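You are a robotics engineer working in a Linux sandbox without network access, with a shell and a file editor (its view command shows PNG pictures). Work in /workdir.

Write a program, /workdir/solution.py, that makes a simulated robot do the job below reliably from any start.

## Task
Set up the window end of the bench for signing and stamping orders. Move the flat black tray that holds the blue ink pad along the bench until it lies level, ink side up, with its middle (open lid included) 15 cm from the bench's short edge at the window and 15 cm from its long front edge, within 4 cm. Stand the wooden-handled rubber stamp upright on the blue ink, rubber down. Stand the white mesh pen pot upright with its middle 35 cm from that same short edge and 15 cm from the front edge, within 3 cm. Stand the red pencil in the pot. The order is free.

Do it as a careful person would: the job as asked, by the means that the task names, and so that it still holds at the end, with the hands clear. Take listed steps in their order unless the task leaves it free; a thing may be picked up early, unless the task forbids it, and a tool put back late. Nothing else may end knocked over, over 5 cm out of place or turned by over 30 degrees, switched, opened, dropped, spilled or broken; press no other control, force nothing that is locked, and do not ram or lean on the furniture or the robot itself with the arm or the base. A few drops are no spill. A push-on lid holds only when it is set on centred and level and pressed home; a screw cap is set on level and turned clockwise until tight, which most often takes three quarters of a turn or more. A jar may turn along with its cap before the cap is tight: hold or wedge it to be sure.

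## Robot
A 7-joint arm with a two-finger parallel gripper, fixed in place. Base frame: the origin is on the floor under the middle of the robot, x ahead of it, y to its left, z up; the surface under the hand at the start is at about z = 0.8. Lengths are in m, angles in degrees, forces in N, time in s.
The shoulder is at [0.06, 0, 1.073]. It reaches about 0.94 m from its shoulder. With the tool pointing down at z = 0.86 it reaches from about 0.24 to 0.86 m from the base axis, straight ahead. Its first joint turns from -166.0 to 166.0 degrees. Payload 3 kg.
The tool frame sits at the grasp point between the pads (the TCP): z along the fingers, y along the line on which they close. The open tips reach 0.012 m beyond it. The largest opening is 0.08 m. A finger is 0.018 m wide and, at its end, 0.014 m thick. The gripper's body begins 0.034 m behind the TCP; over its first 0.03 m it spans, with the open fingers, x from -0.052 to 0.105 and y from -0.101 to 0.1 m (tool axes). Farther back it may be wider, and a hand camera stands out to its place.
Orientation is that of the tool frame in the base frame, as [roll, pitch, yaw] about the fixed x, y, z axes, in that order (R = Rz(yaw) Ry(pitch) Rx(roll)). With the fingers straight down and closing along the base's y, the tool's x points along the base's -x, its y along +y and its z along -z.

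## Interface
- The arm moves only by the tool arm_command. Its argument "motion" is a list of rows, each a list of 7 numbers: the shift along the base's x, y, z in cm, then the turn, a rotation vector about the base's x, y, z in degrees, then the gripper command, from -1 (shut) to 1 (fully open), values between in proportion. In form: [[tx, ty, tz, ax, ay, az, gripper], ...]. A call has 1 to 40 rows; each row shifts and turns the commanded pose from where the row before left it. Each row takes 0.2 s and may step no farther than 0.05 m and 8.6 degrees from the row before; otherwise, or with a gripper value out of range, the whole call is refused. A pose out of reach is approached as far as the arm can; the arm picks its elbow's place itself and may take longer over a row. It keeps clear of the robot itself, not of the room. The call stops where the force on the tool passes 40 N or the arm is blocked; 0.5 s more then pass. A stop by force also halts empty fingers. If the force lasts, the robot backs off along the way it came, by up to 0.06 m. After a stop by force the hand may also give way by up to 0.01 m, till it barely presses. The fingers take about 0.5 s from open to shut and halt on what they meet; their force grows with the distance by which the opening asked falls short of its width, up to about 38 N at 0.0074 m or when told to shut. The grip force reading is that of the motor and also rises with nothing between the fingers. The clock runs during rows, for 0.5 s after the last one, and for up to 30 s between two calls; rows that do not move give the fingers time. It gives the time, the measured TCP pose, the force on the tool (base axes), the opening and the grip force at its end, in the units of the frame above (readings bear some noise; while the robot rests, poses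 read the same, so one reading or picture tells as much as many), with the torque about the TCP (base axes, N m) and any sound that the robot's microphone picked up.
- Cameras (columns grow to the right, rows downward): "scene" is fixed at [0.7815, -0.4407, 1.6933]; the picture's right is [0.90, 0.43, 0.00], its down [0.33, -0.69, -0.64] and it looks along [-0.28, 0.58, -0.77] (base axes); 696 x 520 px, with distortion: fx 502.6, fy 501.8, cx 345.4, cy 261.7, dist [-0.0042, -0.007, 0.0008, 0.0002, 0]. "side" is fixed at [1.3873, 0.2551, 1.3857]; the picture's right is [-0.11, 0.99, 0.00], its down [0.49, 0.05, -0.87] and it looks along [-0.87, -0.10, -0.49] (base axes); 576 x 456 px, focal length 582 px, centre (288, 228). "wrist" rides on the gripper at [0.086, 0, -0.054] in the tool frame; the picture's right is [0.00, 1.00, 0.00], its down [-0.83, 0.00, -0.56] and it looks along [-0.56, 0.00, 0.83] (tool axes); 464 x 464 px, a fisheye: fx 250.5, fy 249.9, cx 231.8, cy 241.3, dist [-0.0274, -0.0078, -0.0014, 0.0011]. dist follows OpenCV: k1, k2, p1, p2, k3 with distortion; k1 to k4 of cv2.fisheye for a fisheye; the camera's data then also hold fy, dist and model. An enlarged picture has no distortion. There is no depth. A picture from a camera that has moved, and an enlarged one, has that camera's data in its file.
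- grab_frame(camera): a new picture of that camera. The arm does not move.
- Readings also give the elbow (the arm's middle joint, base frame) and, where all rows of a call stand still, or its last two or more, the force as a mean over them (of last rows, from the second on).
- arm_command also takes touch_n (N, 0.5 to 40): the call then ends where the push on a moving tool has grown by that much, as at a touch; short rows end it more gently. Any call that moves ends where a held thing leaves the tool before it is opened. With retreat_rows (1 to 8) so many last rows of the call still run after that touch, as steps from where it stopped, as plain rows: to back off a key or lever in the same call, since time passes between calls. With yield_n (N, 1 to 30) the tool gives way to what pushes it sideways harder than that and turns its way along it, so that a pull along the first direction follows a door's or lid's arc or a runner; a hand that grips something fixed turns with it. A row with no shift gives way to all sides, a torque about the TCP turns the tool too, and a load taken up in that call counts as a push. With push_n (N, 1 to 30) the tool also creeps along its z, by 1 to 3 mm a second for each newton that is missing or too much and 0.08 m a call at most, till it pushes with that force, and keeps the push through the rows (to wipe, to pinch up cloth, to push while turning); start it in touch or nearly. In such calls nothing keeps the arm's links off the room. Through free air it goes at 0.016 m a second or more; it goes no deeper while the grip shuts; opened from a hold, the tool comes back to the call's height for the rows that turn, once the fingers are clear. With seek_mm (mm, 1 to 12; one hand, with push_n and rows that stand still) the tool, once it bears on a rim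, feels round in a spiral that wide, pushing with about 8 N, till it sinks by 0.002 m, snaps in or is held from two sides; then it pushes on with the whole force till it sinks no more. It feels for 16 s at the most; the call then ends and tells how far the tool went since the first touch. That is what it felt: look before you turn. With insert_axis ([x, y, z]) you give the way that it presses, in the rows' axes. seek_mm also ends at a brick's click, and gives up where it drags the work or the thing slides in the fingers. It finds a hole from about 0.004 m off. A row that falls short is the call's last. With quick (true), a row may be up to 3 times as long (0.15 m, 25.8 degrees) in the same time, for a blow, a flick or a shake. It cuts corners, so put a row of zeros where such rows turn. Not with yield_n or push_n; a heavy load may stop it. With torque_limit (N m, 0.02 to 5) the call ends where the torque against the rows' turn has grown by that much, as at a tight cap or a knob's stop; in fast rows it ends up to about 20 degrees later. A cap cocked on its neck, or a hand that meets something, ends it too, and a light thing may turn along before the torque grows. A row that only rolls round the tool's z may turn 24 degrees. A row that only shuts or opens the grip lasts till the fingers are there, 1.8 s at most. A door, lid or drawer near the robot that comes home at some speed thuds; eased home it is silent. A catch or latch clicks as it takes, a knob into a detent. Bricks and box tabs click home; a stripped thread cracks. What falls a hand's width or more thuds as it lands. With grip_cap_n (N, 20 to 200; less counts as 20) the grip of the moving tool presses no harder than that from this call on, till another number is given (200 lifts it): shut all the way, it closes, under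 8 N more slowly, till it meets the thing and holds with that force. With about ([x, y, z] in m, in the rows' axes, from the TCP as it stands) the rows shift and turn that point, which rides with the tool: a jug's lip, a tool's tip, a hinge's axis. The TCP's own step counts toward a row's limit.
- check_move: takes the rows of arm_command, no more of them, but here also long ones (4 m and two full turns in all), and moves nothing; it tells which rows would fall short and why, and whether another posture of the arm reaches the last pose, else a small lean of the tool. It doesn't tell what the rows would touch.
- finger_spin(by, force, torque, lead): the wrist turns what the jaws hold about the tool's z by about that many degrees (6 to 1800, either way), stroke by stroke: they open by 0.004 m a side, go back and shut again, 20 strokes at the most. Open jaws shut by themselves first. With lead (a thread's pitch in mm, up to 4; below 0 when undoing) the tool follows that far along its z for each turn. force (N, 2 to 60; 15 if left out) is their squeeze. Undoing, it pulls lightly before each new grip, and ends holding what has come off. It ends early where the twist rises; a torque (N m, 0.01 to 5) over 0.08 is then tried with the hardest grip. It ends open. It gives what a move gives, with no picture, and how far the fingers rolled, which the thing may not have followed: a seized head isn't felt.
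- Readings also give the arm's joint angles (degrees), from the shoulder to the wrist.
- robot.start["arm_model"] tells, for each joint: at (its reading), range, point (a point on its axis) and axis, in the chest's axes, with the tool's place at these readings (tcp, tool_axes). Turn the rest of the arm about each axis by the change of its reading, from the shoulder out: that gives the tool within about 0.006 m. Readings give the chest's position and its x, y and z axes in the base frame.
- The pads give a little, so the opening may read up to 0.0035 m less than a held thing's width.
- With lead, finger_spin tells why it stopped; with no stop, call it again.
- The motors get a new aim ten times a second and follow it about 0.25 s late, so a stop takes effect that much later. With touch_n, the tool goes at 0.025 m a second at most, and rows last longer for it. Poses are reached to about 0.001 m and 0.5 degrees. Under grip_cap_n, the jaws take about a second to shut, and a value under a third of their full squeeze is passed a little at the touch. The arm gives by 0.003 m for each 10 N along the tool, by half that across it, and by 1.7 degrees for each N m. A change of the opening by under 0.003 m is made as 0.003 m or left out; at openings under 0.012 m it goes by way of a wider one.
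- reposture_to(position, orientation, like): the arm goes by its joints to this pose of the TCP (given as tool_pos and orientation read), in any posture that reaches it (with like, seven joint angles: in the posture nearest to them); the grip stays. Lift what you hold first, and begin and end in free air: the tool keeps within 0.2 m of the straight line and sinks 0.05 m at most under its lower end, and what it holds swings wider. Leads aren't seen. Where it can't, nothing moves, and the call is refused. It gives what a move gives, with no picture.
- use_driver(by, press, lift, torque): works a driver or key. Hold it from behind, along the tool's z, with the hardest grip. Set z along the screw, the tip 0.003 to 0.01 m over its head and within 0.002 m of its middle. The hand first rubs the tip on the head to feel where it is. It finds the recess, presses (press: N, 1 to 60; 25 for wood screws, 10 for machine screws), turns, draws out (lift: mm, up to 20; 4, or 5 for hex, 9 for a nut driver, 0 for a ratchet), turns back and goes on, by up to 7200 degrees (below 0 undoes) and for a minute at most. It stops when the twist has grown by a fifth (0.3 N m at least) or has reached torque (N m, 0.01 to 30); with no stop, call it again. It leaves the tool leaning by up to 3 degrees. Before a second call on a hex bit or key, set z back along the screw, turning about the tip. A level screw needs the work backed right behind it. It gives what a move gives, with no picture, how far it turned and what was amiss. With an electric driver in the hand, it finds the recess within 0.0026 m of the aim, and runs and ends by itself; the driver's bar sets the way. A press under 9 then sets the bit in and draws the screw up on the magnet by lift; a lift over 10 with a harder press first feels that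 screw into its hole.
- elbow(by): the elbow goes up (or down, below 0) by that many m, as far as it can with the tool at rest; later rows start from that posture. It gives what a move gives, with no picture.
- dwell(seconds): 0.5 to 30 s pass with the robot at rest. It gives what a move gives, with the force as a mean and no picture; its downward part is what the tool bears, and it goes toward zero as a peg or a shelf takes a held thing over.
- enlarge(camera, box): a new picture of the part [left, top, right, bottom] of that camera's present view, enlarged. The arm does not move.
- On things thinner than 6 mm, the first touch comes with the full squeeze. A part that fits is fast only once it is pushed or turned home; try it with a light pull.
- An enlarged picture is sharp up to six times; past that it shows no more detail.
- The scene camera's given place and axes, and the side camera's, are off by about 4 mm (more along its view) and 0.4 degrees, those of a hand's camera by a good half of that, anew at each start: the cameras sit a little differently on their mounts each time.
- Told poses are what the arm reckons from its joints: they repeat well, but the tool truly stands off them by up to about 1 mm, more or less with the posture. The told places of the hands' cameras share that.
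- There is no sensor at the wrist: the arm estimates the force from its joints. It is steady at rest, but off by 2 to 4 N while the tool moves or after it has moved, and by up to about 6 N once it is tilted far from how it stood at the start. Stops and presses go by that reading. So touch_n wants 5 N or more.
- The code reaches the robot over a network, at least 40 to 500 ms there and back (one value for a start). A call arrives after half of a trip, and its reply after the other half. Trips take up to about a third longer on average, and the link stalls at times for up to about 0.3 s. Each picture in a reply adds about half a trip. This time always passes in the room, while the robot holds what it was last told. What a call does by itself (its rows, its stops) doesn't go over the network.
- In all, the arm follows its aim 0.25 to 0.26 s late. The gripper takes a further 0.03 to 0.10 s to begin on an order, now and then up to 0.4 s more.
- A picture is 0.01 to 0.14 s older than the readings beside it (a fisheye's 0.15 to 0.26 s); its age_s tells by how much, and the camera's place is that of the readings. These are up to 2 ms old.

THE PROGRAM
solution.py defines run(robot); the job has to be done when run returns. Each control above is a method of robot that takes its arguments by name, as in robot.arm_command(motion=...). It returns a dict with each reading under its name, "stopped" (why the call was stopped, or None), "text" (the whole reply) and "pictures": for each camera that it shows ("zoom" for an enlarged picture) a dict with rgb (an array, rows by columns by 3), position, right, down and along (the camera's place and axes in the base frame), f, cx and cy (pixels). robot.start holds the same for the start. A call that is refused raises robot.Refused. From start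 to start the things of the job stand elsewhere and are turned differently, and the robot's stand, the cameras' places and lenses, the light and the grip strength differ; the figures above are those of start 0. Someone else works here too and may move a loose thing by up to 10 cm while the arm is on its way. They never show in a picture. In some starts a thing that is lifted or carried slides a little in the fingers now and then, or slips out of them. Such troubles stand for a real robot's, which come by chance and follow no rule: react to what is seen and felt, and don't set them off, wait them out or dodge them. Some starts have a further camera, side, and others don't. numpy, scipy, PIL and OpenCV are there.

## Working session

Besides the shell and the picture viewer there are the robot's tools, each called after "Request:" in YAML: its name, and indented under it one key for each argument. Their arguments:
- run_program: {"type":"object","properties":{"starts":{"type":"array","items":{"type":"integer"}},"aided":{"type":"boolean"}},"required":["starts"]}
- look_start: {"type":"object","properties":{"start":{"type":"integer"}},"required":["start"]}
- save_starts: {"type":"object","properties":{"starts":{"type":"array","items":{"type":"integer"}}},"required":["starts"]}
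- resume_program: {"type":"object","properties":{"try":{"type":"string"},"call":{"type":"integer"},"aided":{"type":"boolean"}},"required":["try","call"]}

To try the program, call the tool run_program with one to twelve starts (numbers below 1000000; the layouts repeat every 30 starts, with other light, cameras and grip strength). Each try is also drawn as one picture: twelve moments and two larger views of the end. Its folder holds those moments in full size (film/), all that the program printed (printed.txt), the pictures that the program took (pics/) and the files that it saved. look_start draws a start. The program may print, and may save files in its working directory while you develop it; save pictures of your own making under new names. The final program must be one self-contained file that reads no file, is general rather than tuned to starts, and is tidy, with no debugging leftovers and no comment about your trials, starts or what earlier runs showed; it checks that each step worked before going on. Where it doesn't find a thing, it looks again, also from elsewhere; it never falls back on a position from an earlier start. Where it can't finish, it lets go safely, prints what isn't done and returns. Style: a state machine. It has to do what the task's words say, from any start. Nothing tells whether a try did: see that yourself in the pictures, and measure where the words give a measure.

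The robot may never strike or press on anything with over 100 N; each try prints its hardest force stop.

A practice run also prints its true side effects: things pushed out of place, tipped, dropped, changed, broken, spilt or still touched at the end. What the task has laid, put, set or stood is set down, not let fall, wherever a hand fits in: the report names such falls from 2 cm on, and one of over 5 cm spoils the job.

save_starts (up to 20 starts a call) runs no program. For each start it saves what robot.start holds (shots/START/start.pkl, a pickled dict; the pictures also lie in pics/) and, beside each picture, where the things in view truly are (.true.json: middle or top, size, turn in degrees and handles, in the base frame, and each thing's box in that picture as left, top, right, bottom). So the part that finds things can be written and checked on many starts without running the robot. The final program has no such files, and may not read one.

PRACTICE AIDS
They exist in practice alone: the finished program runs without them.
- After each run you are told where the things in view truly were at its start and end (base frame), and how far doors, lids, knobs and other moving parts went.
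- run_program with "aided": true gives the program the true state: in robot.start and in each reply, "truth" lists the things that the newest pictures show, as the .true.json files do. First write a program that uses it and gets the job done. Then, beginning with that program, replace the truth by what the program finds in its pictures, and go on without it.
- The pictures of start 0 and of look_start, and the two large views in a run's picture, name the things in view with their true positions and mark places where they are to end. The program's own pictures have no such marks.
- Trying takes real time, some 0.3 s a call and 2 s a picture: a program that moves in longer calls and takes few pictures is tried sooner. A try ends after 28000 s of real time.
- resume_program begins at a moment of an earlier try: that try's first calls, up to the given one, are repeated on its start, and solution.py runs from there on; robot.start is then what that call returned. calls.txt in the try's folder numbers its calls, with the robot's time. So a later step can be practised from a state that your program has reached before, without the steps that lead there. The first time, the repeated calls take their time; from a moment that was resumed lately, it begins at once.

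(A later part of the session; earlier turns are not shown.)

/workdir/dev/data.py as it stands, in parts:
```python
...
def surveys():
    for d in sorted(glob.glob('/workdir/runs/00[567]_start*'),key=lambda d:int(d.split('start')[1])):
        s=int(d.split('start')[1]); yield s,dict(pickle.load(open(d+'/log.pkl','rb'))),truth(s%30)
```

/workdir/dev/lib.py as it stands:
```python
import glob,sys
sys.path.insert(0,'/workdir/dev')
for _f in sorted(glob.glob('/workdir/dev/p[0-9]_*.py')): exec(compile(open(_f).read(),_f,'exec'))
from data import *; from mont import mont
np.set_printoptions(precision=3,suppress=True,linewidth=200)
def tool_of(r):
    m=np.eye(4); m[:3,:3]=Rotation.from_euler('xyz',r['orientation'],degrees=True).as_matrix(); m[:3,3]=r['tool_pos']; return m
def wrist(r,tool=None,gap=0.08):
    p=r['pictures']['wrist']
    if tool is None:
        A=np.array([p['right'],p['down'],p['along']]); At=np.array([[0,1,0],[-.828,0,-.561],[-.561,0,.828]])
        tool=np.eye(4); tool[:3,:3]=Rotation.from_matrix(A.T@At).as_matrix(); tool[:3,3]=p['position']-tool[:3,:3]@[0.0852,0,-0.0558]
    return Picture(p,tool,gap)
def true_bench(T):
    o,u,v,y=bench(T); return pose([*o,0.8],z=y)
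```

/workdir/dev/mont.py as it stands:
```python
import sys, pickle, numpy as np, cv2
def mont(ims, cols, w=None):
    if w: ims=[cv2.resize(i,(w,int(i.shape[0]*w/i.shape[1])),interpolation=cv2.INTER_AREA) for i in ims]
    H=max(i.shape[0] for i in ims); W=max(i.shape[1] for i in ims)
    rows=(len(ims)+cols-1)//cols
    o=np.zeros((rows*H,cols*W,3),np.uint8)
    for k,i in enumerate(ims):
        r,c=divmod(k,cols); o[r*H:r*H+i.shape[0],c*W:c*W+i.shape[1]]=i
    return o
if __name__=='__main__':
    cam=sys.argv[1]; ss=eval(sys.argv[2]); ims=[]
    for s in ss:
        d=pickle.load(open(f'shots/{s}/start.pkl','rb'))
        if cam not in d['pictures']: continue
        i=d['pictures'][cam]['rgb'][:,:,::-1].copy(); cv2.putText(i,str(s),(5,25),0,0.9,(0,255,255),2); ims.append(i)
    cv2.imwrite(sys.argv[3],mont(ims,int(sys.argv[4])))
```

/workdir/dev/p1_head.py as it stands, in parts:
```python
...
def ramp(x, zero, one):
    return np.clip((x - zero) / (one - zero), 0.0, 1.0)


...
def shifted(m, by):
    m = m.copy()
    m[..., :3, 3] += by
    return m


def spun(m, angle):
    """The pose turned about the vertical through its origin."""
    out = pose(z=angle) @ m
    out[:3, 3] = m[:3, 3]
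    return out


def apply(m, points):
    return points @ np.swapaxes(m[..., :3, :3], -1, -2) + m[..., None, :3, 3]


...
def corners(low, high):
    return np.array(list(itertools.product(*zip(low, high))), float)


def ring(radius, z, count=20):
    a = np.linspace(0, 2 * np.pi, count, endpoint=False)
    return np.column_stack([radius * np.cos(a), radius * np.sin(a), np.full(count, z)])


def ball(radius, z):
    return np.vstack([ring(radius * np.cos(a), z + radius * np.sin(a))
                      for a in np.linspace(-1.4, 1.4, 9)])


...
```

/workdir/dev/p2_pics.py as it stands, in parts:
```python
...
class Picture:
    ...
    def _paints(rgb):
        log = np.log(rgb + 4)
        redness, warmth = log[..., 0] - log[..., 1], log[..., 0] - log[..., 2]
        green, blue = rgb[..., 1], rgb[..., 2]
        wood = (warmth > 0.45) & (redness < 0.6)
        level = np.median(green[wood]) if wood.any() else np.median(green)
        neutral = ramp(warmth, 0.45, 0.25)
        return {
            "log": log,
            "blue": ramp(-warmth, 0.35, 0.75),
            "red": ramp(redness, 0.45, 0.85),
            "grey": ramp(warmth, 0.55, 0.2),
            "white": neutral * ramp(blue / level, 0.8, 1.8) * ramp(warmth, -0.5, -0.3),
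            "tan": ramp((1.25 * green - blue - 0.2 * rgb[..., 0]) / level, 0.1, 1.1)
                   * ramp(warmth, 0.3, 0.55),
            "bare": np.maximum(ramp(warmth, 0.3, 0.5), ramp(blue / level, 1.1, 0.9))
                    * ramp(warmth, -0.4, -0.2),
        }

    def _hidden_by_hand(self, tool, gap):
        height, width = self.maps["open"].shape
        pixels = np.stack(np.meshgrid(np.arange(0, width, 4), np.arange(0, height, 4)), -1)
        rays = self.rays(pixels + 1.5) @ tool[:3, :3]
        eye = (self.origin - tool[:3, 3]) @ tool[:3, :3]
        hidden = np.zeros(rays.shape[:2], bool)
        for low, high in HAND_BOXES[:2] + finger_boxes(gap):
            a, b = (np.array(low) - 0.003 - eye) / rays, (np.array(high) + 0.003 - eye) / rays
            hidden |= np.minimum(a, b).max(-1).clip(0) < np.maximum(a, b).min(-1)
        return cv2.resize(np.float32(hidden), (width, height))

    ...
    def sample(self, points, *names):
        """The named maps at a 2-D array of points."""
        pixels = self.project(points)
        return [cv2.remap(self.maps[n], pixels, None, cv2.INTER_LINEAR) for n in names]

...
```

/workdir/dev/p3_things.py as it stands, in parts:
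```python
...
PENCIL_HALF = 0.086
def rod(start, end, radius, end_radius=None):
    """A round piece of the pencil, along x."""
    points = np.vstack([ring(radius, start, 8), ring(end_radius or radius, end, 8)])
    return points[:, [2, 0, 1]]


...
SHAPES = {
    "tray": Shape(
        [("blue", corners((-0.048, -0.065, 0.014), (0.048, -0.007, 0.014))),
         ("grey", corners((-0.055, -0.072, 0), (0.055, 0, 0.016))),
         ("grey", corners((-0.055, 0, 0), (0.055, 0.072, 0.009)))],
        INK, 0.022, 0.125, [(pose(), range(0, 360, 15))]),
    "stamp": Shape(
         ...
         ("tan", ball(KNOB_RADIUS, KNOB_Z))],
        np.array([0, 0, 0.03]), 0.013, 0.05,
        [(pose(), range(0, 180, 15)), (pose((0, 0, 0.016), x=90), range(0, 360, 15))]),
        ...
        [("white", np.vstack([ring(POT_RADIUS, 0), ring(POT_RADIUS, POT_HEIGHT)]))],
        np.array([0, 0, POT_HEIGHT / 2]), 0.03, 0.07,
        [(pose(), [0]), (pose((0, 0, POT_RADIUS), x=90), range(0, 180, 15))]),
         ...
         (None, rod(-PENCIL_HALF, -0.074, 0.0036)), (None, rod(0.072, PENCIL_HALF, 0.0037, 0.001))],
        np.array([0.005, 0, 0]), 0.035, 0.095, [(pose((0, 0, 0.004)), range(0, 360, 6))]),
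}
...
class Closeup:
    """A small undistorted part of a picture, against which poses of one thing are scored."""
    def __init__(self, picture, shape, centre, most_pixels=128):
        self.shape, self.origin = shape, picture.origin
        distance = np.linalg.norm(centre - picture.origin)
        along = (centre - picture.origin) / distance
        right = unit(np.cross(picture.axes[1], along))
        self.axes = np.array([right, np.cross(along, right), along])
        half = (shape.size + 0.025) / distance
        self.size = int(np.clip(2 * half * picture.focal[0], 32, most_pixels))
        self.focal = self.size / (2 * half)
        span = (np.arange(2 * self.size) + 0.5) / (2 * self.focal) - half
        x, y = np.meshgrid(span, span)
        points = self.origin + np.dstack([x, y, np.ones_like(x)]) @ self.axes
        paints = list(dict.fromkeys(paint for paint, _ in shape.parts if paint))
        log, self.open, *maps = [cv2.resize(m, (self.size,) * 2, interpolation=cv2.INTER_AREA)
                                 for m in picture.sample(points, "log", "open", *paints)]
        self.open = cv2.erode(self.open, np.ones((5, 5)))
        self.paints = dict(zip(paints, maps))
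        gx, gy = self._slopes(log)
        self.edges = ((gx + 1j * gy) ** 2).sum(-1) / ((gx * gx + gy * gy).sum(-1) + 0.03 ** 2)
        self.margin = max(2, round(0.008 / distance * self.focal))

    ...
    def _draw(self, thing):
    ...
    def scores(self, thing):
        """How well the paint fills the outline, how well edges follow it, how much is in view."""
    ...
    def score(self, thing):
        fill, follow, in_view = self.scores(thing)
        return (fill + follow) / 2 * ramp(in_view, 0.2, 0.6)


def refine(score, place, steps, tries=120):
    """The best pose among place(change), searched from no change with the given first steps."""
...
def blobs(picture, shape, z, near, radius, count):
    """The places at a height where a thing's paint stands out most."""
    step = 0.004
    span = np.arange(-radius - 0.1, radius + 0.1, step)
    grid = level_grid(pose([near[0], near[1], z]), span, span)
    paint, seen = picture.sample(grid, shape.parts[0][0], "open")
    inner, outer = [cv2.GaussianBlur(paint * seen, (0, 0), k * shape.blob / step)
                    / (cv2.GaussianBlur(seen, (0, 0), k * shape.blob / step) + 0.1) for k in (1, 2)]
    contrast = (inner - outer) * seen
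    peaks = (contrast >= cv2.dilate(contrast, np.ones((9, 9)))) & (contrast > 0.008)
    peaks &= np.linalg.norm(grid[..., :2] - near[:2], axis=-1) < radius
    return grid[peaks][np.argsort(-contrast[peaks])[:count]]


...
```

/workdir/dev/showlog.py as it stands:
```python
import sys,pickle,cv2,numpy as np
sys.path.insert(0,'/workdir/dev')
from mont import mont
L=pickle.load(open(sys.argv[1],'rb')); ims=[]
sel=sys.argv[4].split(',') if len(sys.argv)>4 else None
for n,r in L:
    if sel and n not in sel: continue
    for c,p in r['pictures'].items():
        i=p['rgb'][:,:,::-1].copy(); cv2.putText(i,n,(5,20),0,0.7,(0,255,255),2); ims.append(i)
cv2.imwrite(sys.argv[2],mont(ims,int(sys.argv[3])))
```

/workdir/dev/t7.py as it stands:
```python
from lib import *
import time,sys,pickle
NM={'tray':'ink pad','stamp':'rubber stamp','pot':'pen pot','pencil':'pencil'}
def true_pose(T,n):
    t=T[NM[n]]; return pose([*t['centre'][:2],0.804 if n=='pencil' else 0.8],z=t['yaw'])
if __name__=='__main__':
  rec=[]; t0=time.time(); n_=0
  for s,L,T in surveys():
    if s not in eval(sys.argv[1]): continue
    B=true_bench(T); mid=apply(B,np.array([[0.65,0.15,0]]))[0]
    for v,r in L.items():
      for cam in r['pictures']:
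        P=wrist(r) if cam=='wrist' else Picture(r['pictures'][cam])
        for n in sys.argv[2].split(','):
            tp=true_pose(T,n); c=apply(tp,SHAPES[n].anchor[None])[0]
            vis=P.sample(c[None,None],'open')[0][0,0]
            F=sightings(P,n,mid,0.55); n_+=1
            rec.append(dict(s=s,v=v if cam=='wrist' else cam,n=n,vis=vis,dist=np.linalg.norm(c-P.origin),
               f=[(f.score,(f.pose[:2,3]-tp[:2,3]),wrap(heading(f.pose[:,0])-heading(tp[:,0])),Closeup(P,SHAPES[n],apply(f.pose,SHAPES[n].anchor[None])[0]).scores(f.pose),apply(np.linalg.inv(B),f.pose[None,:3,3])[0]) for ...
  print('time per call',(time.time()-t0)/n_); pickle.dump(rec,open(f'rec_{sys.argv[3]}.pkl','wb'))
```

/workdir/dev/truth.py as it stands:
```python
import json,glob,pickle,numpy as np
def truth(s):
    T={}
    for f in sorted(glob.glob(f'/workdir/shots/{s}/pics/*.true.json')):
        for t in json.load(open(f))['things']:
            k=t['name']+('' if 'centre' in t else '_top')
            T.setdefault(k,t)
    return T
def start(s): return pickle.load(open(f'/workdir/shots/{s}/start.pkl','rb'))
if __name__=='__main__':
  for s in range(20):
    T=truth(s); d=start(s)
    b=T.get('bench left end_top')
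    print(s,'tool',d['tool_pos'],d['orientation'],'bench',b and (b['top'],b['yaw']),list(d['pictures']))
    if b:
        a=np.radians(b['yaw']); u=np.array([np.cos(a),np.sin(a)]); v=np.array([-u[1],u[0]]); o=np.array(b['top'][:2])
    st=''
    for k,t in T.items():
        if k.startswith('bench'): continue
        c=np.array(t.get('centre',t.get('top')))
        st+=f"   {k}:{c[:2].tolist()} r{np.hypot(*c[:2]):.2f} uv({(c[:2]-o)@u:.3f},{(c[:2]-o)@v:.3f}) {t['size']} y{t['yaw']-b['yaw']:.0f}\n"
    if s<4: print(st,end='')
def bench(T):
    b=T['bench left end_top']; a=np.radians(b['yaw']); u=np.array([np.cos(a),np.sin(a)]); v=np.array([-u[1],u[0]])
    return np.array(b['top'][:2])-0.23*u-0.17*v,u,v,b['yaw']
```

View /workdir/dev/m1.png

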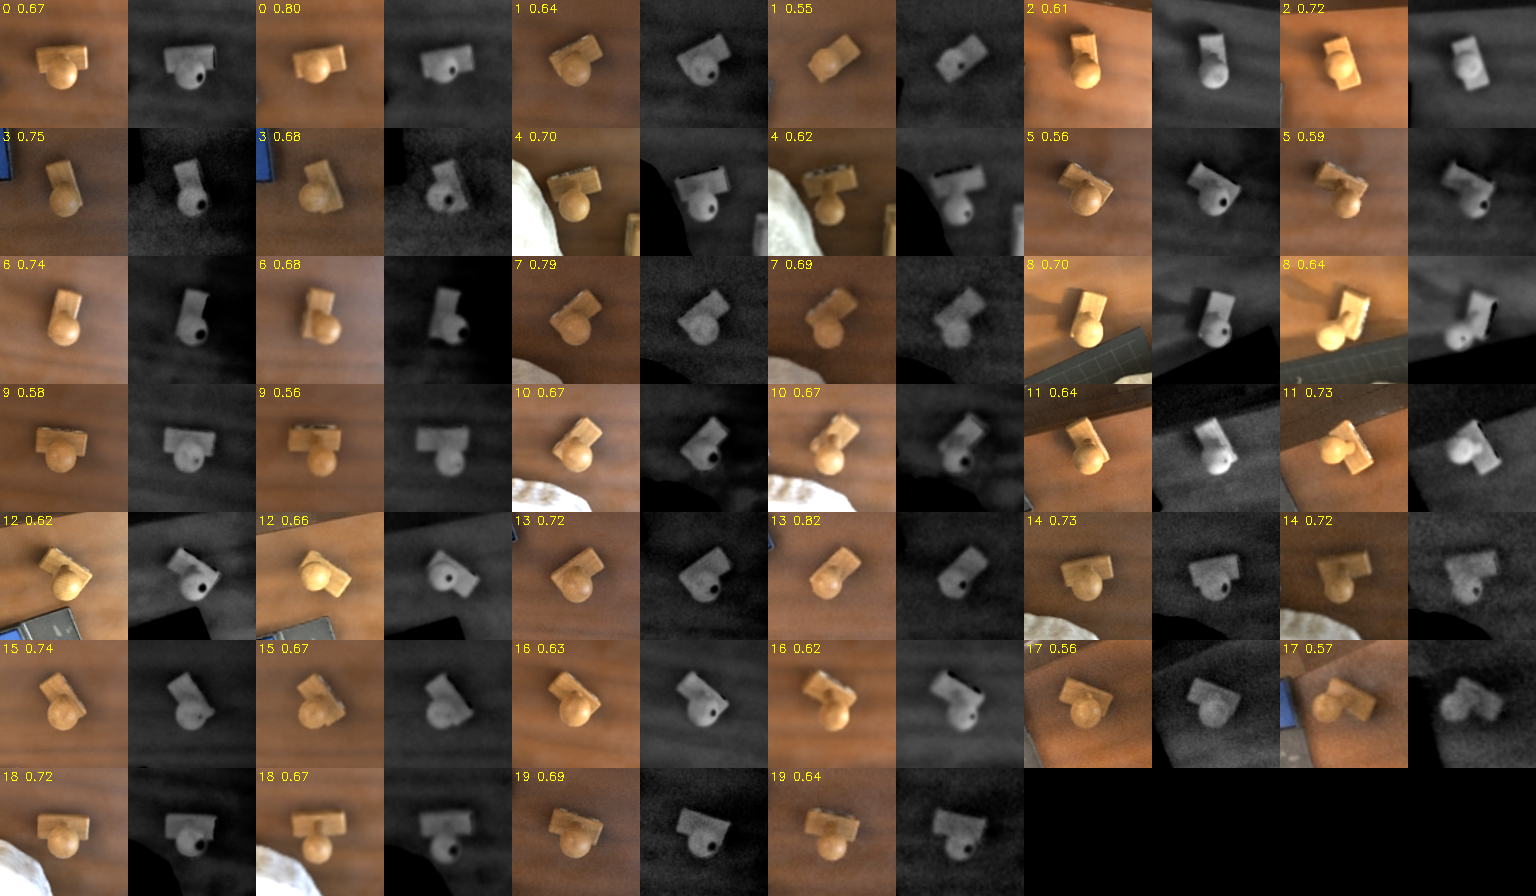

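```bash
cd /workdir/dev; python - <<'E'
import re
s=open('p2_pics.py').read()
old=s[s.index("        neutral = ramp(warmth"):s.index("    def _hidden_by_hand")]
new='''        neutral = ramp(warmth, 0.45, 0.25)
        yellow = (1.25 * green - blue - 0.2 * rgb[..., 0]) / level * ramp(warmth, 0.3, 0.55)
        yellow = cv2.morphologyEx(yellow, cv2.MORPH_CLOSE, np.ones((5, 5)))
        wood_yellow = np.median(yellow[wood]) if wood.any() else 0.0
        return {
            "log": log,
            "blue": ramp(-warmth, 0.35, 0.75),
            "red": ramp(redness, 0.45, 0.85),
            "grey": ramp(warmth, 0.55, 0.2),
            "white": neutral * ramp(blue / level, 0.8, 1.8) * ramp(warmth, -0.5, -0.3),
            "tan": ramp(yellow - wood_yellow, -0.08, 0.45),
            "bare": np.maximum(ramp(warmth, 0.3, 0.5), ramp(blue / level, 1.1, 0.9))
                    * ramp(warmth, -0.4, -0.2),
        }

'''
open('p2_pics.py','w').write(s.replace(old,new))
s=open('p3_things.py').read()
old=s[s.index("    inner, outer = ["):s.index("    peaks &= np")]
new='''    wide = np.ones((int(5 * shape.blob / step),) * 2)
    contrast = cv2.morphologyEx(cv2.blur(paint * seen, (2, 2)), cv2.MORPH_TOPHAT, wide)
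    contrast = cv2.GaussianBlur(contrast, (0, 0), shape.blob / step)
    peaks = (contrast >= cv2.dilate(contrast, np.ones((9, 9)))) & (contrast > 0.015)
'''
s=s.replace(old,new).replace("INK, 0.022,","INK, 0.025,").replace("0.03]), 0.013,","0.03]), 0.014,").replace("/ 2]), 0.03, 0.07","/ 2]), 0.028, 0.07").replace("0, 0]), 0.035, 0.095","0, 0]), 0.03, 0.095")
open('p3_things.py','w').write(s)
E
export OMP_NUM_THREADS=1; (python t7.py "range(0,100)" tray,stamp a & python t7.py "range(0,100)" pot,pencil b; wait); python t8.py a,b stamp,pot,near,mid
```

```text
time per call 0.11414892276128133
time per call 0.13495896259943643
tray near 87 miss 0 true [0.78 0.83 0.87] err [ 2.82  5.3  10.48] ang [0.39 0.91 1.87] false [0.54 0.49 0.47 0.46]
tray mid 121 miss 0 true [0.6  0.83 0.88] err [2.85 5.94 8.84] ang [0.38 1.06 1.69] false [0.55 0.53 0.48 0.48]
tray far 4 miss 0 true [0.86 0.87 0.88] err [4.   6.73 7.44] ang [0.5  0.69 0.74] false [0.36 0.33 0.32 0.32]
tray fixed 37 miss 13 true [0.45 0.73 0.86] err [ 5.49 16.24 23.91] ang [0.46 1.13 1.74] false [0.65 0.47 0.47 0.46]
stamp near 53 miss 9 true [0.36 0.52 0.75] err [2.21 4.76 9.7 ] ang [ 1.79  8.8  59.63] false [0.5  0.48 0.48 0.47]
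   F 0.5 4 rubber stamp [0.67 0.26] [0.62 0.42 0.58]
   F 0.48 12 rubber stamp [0.61 0.22] [0.61 0.43 0.57]
   F 0.48 18 v4 [0.24 0.49] [0.6  0.36 1.  ]
   F 0.47 34 rubber stamp [0.66 0.25] [0.55 0.38 0.6 ]
   F 0.45 41 ink pad [0.9  0.14] [0.66 0.24 0.6 ]
   L 0 1 ink pad 0
   L 0 2 ink pad 0
   L 0 6 ink pad 0
   L 0 11 ink pad 0
   L 0 13 ink pad 0
   L 0 15 ink pad 0
   L 0 19 ink pad 0
   L 0 41 ink pad 0
stamp mid 60 miss 28 true [0.26 0.56 0.71] err [ 3.35  6.83 14.19] ang [ 2.12 12.86 67.95] false [0.55 0.55 0.54 0.54]
   F 0.55 41 v4 [0.24 0.46] [0.61 0.48 1.  ]
   F 0.55 0 start [0.26 0.44] [0.64 0.46 0.59]
   F 0.54 8 ink pad [0.45 0.02] [0.69 0.39 1.  ]
   F 0.54 10 pen pot [1.09 0.33] [0.68 0.39 0.6 ]
   F 0.51 68 v4 [0.25 0.45] [0.56 0.46 1.  ]
   L 0 1 v1 0
   L 0 2 v1 0
   L 0 3 v1 0
   L 0 3 v4 0
   L 0 4 v3 0
   L 0 4 ink pad 0
   L 0 5 v3 0
   L 0 5 ink pad 0
stamp far 7 miss 5 true [0.42 0.48 0.59] err [5.73 8.05 8.19] ang [ 3.25 31.83 68.72] false [0.52 0.48 0.48 0.46]
stamp fixed 35 miss 15 true [0.3  0.42 0.62] err [ 6.31 20.22 27.35] ang [ 4.66 41.96 80.96] false [0.5  0.47 0.45 0.45]
pot near 84 miss 13 true [0.57 0.67 0.78] err [2.58 4.45 5.21] ang [0. 0. 0.] false [0.5  0.48 0.47 0.45]
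   F 0.5 2 v2 [0.54 0.18] [0.58 0.4  0.64]
   F 0.48 1 ink pad [0.42 0.39] [0.79 0.51 0.5 ]
   F 0.47 5 ink pad [0.35 0.14] [0.63 0.31 0.64]
   F 0.45 34 v2 [0.58 0.09] [0.58 0.31 0.64]
   F 0.44 5 ink pad [0.41 0.41] [0.57 0.3  0.87]
   L 0 1 pencil 0
   L 0 2 v5 0
   L 0 5 pencil 0
   L 0 7 pencil 0
   L 0 11 pen pot 0
   L 0 12 pencil 0
   L 0 13 pen pot 0
   L 0 15 pen pot 0
pot mid 77 miss 7 true [0.68 0.76 0.89] err [3.85 6.09 8.35] ang [0. 0. 0.] false [0.66 0.6  0.59 0.58]
   F 0.66 16 rubber stamp [0.15 0.44] [0.67 0.68 0.59]
   F 0.6 68 ink pad [0.14 0.45] [0.68 0.52 0.88]
   F 0.59 5 rubber stamp [0.15 0.44] [0.68 0.57 0.58]
   F 0.58 17 v1 [0.15 0.43] [0.63 0.53 0.84]
   F 0.57 68 v1 [0.14 0.44] [0.65 0.48 0.84]
   L 0 0 rubber stamp 0
   L 0 2 v3 0
   L 0 4 v5 0
   L 0 4 ink pad 0
   L 0 13 v4 0
   L 0 34 v5 0
   L 0 68 ink pad 0
   L 0.68 68 v1 [0.52 0.84 1.  ]
pot far 21 miss 3 true [0.39 0.43 0.84] err [ 4.14  6.85 21.04] ang [0. 0. 0.] false [0.62 0.53 0.51 0.44]
pot fixed 20 miss 30 true [0.67 0.76 0.89] err [ 5.98 14.27 19.87] ang [0. 0. 0.] false [0.65 0.59 0.52 0.5 ]
pencil near 41 miss 1 true [0.68 0.73 0.84] err [ 2.8   6.64 10.43] ang [  0.39 179.55 179.91] false [0.34 0.27 0.27 0.19]
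pencil mid 78 miss 11 true [0.49 0.65 0.78] err [ 3.97  8.83 14.07] ang [  0.46 179.06 179.79] false [0.49 0.37 0.34 0.32]
pencil far 45 miss 19 true [0.37 0.48 0.66] err [10.27 20.91 29.36] ang [  1.2  179.51 179.89] false [0.68 0.59 0.55 0.53]
pencil fixed 43 miss 7 true [0.54 0.65 0.79] err [ 6.67 15.32 20.15] ang [  0.72 179.3  179.85] false [0.55 0.5  0.44 0.42]
```

```bash
cd /workdir/dev; python - <<'E'
s=open('p3_things.py').read()
old=s[s.index("    wide = np.ones"):s.index("    peaks &= np")]
new='''    inner = cv2.GaussianBlur(paint * seen, (0, 0), shape.blob / step)
    paint = cv2.blur(paint, (3, 3))
    around = []
    for shift in np.round(ring(shape.size / step, 0, 16)[:, :2]).astype(int):
        there, known = [np.roll(m, shift, (0, 1)) for m in (paint, seen)]
        around.append(np.where(known > 0.9, there, inner))
    contrast = cv2.GaussianBlur(inner - np.sort(around, axis=0)[4:12].mean(0), (0, 0), 2)
    peaks = (contrast >= cv2.dilate(contrast, np.ones((11, 11)))) & (contrast > 0.015)
'''
s=s.replace(old,new).replace("ramp(in_view, 0.2, 0.6)","ramp(in_view, 0.3, 0.8)").replace("0.03]), 0.014,","0.03]), 0.011,").replace("/ 2]), 0.028, 0.07","/ 2]), 0.022, 0.07").replace("INK, 0.025,","INK, 0.022,")
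s=s.replace("radius + 0.1, step","radius + 0.13, step").replace("-radius - 0.1,","-radius - 0.13,").replace("count=4","count=6")
open('p3_things.py','w').write(s)
s=open('p2_pics.py').read()
s=s.replace('''        wood_yellow =''','''        white = neutral * ramp(blue / level, 0.8, 1.8) * ramp(warmth, -0.5, -0.3)
        wood_yellow =''').replace('''"white": neutral * ramp(blue / level, 0.8, 1.8) * ramp(warmth, -0.5, -0.3),''','''"white": cv2.morphologyEx(white, cv2.MORPH_CLOSE, np.ones((5, 5))),''')
open('p2_pics.py','w').write(s)
E
export OMP_NUM_THREADS=1; (python t7.py "range(0,100)" tray,stamp a & python t7.py "range(0,100)" pot,pencil b; wait); python t8.py a,b stamp,pot,near
```

```text
time per call 0.1605893051624298
time per call 0.17473016460736593
tray near 83 miss 4 true [0.45 0.8  0.86] err [2.72 5.57 8.13] ang [0.42 0.94 4.08] false [0.4  0.4  0.39 0.39]
tray mid 119 miss 2 true [0.39 0.81 0.88] err [2.84 5.97 9.86] ang [0.45 1.07 1.83] false [0.65 0.43 0.4  0.38]
tray far 4 miss 0 true [0.86 0.87 0.88] err [4.55 6.88 7.25] ang [0.6  0.9  0.97] false [0.38 0.37 0.36 0.36]
tray fixed 42 miss 8 true [0.26 0.75 0.86] err [ 5.94 16.5  24.73] ang [ 0.46  1.17 65.24] false [0.65 0.46 0.46 0.44]
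stamp near 48 miss 14 true [0.33 0.6  0.77] err [2.14 3.44 6.4 ] ang [ 1.68  7.22 42.93] false [0.52 0.51 0.5  0.5 ]
   F 0.52 10 v4 [0.24 0.5 ] [0.64 0.39 1.  ]
   F 0.51 18 v4 [0.25 0.44] [0.59 0.42 1.  ]
   F 0.5 7 v4 [0.25 0.45] [0.56 0.44 1.  ]
   F 0.5 19 v4 [0.25 0.44] [0.57 0.43 1.  ]
   F 0.5 11 ink pad [0.61 0.02] [0.66 0.33 1.  ]
   L 0 1 ink pad 0
   L 0 2 ink pad 0
   L 0 6 ink pad 0
   L 0 11 ink pad 0
   L 0 13 v5 0
   L 0 13 ink pad 0
   L 0 13 pen pot 0
   L 0 15 ink pad 0
stamp mid 66 miss 22 true [0.33 0.52 0.7 ] err [ 3.36  6.69 13.4 ] ang [ 2.11  6.45 66.5 ] false [0.55 0.55 0.54 0.53]
stamp far 10 miss 2 true [0.15 0.39 0.56] err [ 5.56  9.48 29.31] ang [ 5.47 14.36 52.97] false [0.51 0.48 0.48 0.48]
stamp fixed 37 miss 13 true [0.11 0.35 0.59] err [ 6.7  20.75 26.36] ang [ 5.33 48.35 82.22] false [0.54 0.53 0.49 0.46]
pot near 97 miss 0 true [0.31 0.67 0.79] err [ 2.62  4.35 14.13] ang [0. 0. 0.] false [0.59 0.52 0.46 0.41]
   F 0.59 7 ink pad [0.15 0.44] [0.65 0.52 0.82]
   F 0.52 62 ink pad [0.14 0.44] [0.6  0.42 1.  ]
   F 0.46 5 ink pad [0.42 0.39] [0.59 0.31 0.87]
   F 0.41 9 v2 [0.59 0.12] [0.49 0.32 0.82]
   F 0.38 16 ink pad [0.41 0.39] [0.55 0.21 0.99]
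   L 0.31 0 pencil [0.59 0.79 0.53]
   L 0.39 2 pencil [0.7  0.8  0.57]
   L 0.47 62 pencil [0.8  0.85 0.59]
   L 0.49 1 pencil [0.71 0.83 0.63]
   L 0.61 16 pencil [0.35 0.88 1.  ]
   L 0.64 19 pencil [0.4  0.87 0.83]
   L 0.65 5 pencil [0.41 0.89 1.  ]
   L 0.65 5 v2 [0.41 0.88 1.  ]
pot mid 77 miss 7 true [0.41 0.73 0.88] err [ 4.03  6.19 11.04] ang [0. 0. 0.] false [0.62 0.58 0.52 0.48]
pot far 19 miss 5 true [0.48 0.54 0.79] err [ 3.98  7.13 11.74] ang [0. 0. 0.] false [0.48 0.48 0.47 0.46]
pot fixed 36 miss 14 true [0.3  0.62 0.82] err [ 6.92 14.25 21.45] ang [0. 0. 0.] false [0.6  0.58 0.56 0.52]
pencil near 42 miss 0 true [0.7  0.76 0.84] err [ 2.31  7.6  13.77] ang [0.3  0.55 1.76] false [0.29 0.22 0.17]
pencil mid 82 miss 7 true [0.24 0.62 0.78] err [ 4.28  8.27 14.61] ang [  0.43   8.22 179.99] false [0.5  0.41 0.38 0.33]
pencil far 45 miss 19 true [0.27 0.41 0.62] err [ 6.46 22.63 26.57] ang [  1.14 178.51 179.66] false [0.68 0.59 0.58 0.56]
pencil fixed 44 miss 6 true [0.31 0.63 0.78] err [ 7.4  16.3  24.85] ang [  0.65 179.34 179.9 ] false [0.55 0.53 0.45 0.41]
```

```bash
cd /workdir/dev; cat > t9.py <<'E'
from t7 import *
ims=[]; S={s:(L,T) for s,L,T in surveys()}
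for s,v,n in eval(sys.argv[1]):
        L,T=S[s]
        r=L[v]; P=wrist(r); tp=true_pose(T,n); sh=SHAPES[n]; c=apply(tp,sh.anchor[None])[0]
        P.maps['rgb']=np.float32(r['pictures']['wrist']['rgb'])
        C=Closeup(P,sh,c); N=190; span=(np.arange(N)+.5-N/2)/N*C.size/C.focal; x,y=np.meshgrid(span,span); pts=C.origin+np.dstack([x,y,x*0+1])@C.axes
        rgb,tan,op=P.sample(pts,'rgb',sh.parts[0][0],'open'); i=np.uint8(np.clip(rgb*1.2,0,255))[:,:,::-1].copy()
        f=refine(C.score,lambda ch:spun(shifted(tp,[*ch[:2],0]),ch[2]),np.array([.003,.003,2]))
        cv2.putText(i,f'{s} '+str(np.round(C.scores(f.pose),2)),(2,12),0,0.4,(0,255,255))
        m=cv2.resize(sum(C._draw(f.pose).values()),(N,N)); j=np.uint8(np.dstack([tan,tan,np.maximum(tan,.5*(1-op))])*255); j[cv2.Canny(np.uint8(np.clip(m,0,1)*255),50,100)>0]=(0,255,0)
        ims+=[i,j]
cv2.imwrite('m1.png',mont(ims,8))
E
python t9.py "[(s,'ink pad','stamp') for s in (1,2,6,11,13,15)]+[(13,'v5','stamp'),(4,'v3','stamp')]+[(16,'pencil','pot'),(19,'pencil','pot'),(5,'v2','pot'),(0,'pen pot','pot'),(13,'pen pot','pot'),(8,'pen pot','pot'),(10,'pen pot','pot'),(12,'pen pot','pot')]"
```

```text
(no output)
```

View /workdir/dev/m1.png

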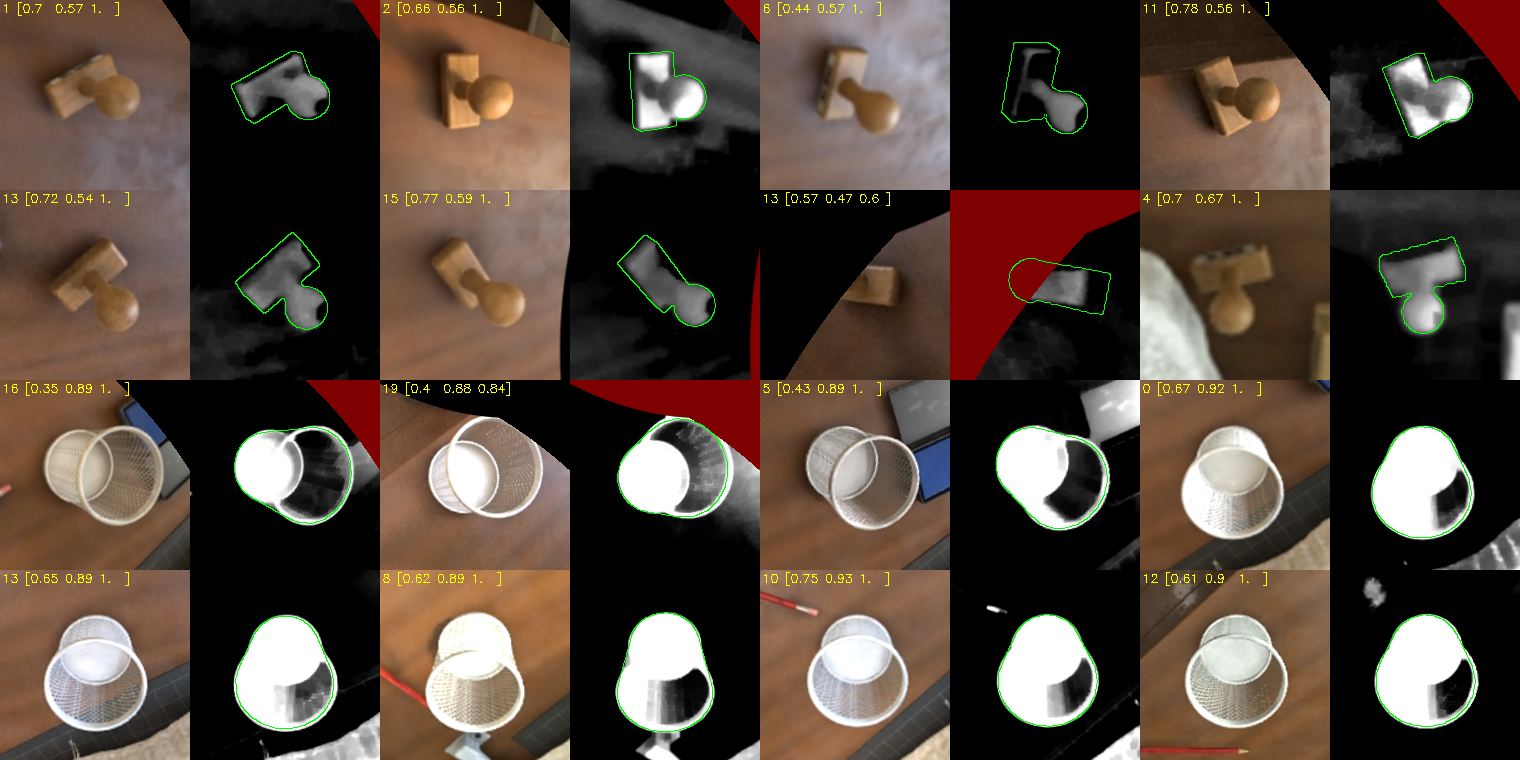

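```bash
cd /workdir/dev; sed -i 's/"tan": ramp(yellow - wood_yellow, -0.08, 0.45)/"tan": ramp(yellow, 0.5 * wood_yellow, wood_yellow + 0.45)/' p2_pics.py
sed -i 's/+ 0.03 \*\* 2)/+ 0.02 ** 2)/; s|return (fill + follow) / 2 \*|return (fill + 2 * follow) / 3 *|' p3_things.py
cat > t10.py <<'E'
from t7 import *
n=sys.argv[1]
def stamp(p): return [("tan", corners((-p[0], -p[1], p[2]), (p[0], p[1], p[3]))),
         ("tan", np.vstack([ring(p[4], p[3]), ring(p[5], 0.033)])),
         ("tan", np.vstack([ring(p[5], 0.033), ring(p[6], 0.051)])),
         ("tan", ball(p[7], p[8]))]
def pot(p): return [("white", np.vstack([ring(p[0], 0,32), ring(p[1], p[2],32)]))]
def pencil(p): return [("red", rod(p[0], p[1], p[2])), ("white", rod(p[3], p[0], p[4])),(None, rod(-PENCIL_HALF, p[3], p[4])), (None, rod(p[1], PENCIL_HALF, p[2], 0.001))]
p=np.array(dict(stamp=[.031,.016,.002,.019,.011,.0075,.010,.0155,.0625],pot=[.04,.04,.098],pencil=[-.061,.072,.0037,-.074,.004])[n]); mk=globals()[n]
D=[]
for s,L,T in surveys():
    for v in dict(stamp=['rubber stamp','ink pad'],pot=['pen pot','v2'],pencil=['pencil'])[n]:
        if v not in L: continue
        P=wrist(L[v]); tp=true_pose(T,n); sh=SHAPES[n]; C=Closeup(P,sh,apply(tp,sh.anchor[None])[0],256 if n=='pencil' else 128)
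        if C.scores(tp)[2]>0.95: D.append([C,tp])
def ev(p):
    for d in D: d[0].shape=d[0].shape._replace(parts=mk(p))
    return np.mean([d[0].score(d[1]) for d in D])
for it in range(4):
    ev(p)
    for d in D: d[1]=refine(d[0].score,lambda ch:spun(shifted(d[1],[*ch[:2],0]),ch[2]),np.array([.002,.002,2])).pose
    b=ev(p); print(len(D),round(b,3),np.mean([d[0].scores(d[1]) for d in D],0),p*1000)
    for i in range(len(p)):
        for st in (.001,-.001,.0004,-.0004):
            while True:
                q=p.copy(); q[i]+=st; e=ev(q)
                if e>b+3e-4: b,p=e,q
                else: break
E
export OMP_NUM_THREADS=1; (python t10.py stamp > o1 & (python t10.py pot; python t10.py pencil) >o2; wait); cat o1 o2
```

```text
47 0.707 [0.742 0.689 1.   ] [31.  16.   2.  19.  11.   7.5 10.  15.5 62.5]
47 0.792 [0.794 0.79  1.   ] [30.  14.   4.  18.  11.   7.5 12.  15.9 62.1]
47 0.794 [0.793 0.795 1.   ] [30.  14.   4.  18.  11.   7.5 12.  16.3 61.7]
47 0.794 [0.793 0.795 1.   ] [30.  14.   4.  18.  11.   7.5 12.  16.3 61.7]
50 0.831 [0.651 0.921 1.   ] [40. 40. 98.]
50 0.869 [0.736 0.935 1.   ] [41.4 41.  98.6]
50 0.869 [0.736 0.936 1.   ] [41.4 41.  98.6]
50 0.869 [0.737 0.936 1.   ] [41.4 41.  98.6]
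25 0.813 [0.879 0.78  1.   ] [-61.   72.    3.7 -74.    4. ]
25 0.839 [0.904 0.806 1.   ] [-63.   74.    3.7 -74.    2.6]
25 0.843 [0.906 0.812 1.   ] [-64.   74.    3.7 -75.    2.6]
25 0.845 [0.908 0.813 1.   ] [-64.   74.    3.7 -76.    2.6]
```

```bash
cd /workdir/dev; df -h /workdir | tail -1; python - <<'E'
from truth import start
m=start(0)['arm_model']; print(m['range'])
E
cat ../runs/004_start0/calls.txt | head -5; ls ../runs/004_start0/pics | head -4; cat ../runs/004_start0/pics/$(ls ../runs/004_start0/pics | grep wrist.json | sed -n 2p); grep -n -i -E "touch|stopp" ../runs/004_start0/printed.txt | cut -c1-330 | head -8; python showlog.py ../runs/004_start0/log.pkl m1.png 5; python -c "
import pickle; print([n for n,r in pickle.load(open('../runs/004_start0/log.pkl','rb'))])"
```

```text
/dev/vda        252G  1.9G   80G   3% /
[[-164.0, 164.0], [-99.0, 99.0], [-164.0, 164.0], [6.0, 174.0], [-164.0, 164.0], [-33.0, 179.0], [-209.0, 119.0]]
1 2.3 s arm_command
2 4.2 s arm_command
3 5.9 s arm_command
4 7.5 s arm_command
5 7.9 s grab_frame
000_scene.json
000_scene.png
000_side.json
000_side.png
{"position": [0.3022, 0.2665, 0.9317], "right": [-0.7077, 0.7066, 0.0013], "down": [0.5837, 0.5835, 0.5646], "along": [0.3982, 0.4002, -0.8254], "f": 250.5, "cx": 231.8, "cy": 241.3, "fy": 249.9, "dist": [-0.0274, -0.0078, -0.0014, 0.0011], "model": "fisheye", "age_s": 0.232}9:go [0.4031 0.5587 0.851 ] -> [0.4028, 0.5591, 0.8766] [-180.0, -0.1, -134.9] stopped in row 2: the force on the tool changed by as much as was asked; the commanded pose now lies on the row's line, as far along as the tool got [-0.1, -2.5, 2.5] [67.4, 32.6, -9.9, 102.7, 7.5, 45.5, 8.6] [] t 13.1
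15:go [0.4109 0.2066 0.8115] -> [0.4104, 0.2066, 0.8166] [-179.9, 0.1, -114.7] stopped in row 6: the force on the tool changed by as much as was asked; the commanded pose now lies on the row's line, as far along as the tool got [-0.3, -0.5, 1.3] [52.8, 10.5, -19.5, 154.3, 12.7, 16.1, -43.9] [] t 22.6
34:go [0.233 0.562 0.865] -> [0.2334, 0.5625, 0.8751] [180.0, 0.2, -120.1] stopped in row 8: the force on the tool changed by as much as was asked; the commanded pose now lies on the row's line, as far along as the tool got [0.3, -2.4, 1.8] [84.6, 23.1, -11.8, 119.1, 7.4, 38.2, 8.0] [] t 50.5
47:go [0.3335 0.4162 0.878 ] -> [0.3342, 0.4164, 0.8881] [179.9, 0.0, -134.8] stopped in row 8: the force on the tool changed by as much as was asked; the commanded pose now lies on the row's line, as far along as the tool got [0.9, -0.3, 4.6] [84.2, 10.3, -26.9, 137.6, 8.6, 33.4, 5.3] [] t 71.2
54:go [ 0.7327 -0.0534  0.8095] -> [0.7331, -0.0528, 0.815] [-179.9, 20.1, 171.1] stopped in row 6: the force on the tool changed by as much as was asked; the commanded pose now lies on the row's line, as far along as the tool got [-1.1, -1.2, 1.9] [27.4, 44.3, -29.9, 108.1, 52.0, 18.4, -30.5] [] t 84.1
66:go [0.337  0.3796 0.9269] -> [0.3334, 0.3781, 0.9367] [-180.0, -45.0, -159.2] stopped in row 5: the force on the tool changed by as much as was asked; the commanded pose now lies on the row's line, as far along as the tool got [2.9, 1.8, -0.2] [163.8, -51.5, -107.1, 111.4, -18.5, 90.1, 51.2] [] t 102.8
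['stamp lifted', 'stamp over', 'stamp set', 'tray held', 'tray there', 'tray set', 'stamp2 lifted', 'stamp2 over', 'stamp2 set', 'pot lifted', 'pot over', 'pot set', 'pen grip', 'pen lifted', 'pen turned', 'pen over', 'pen over', 'pen in', 'pen in', 'end', 'end']
```

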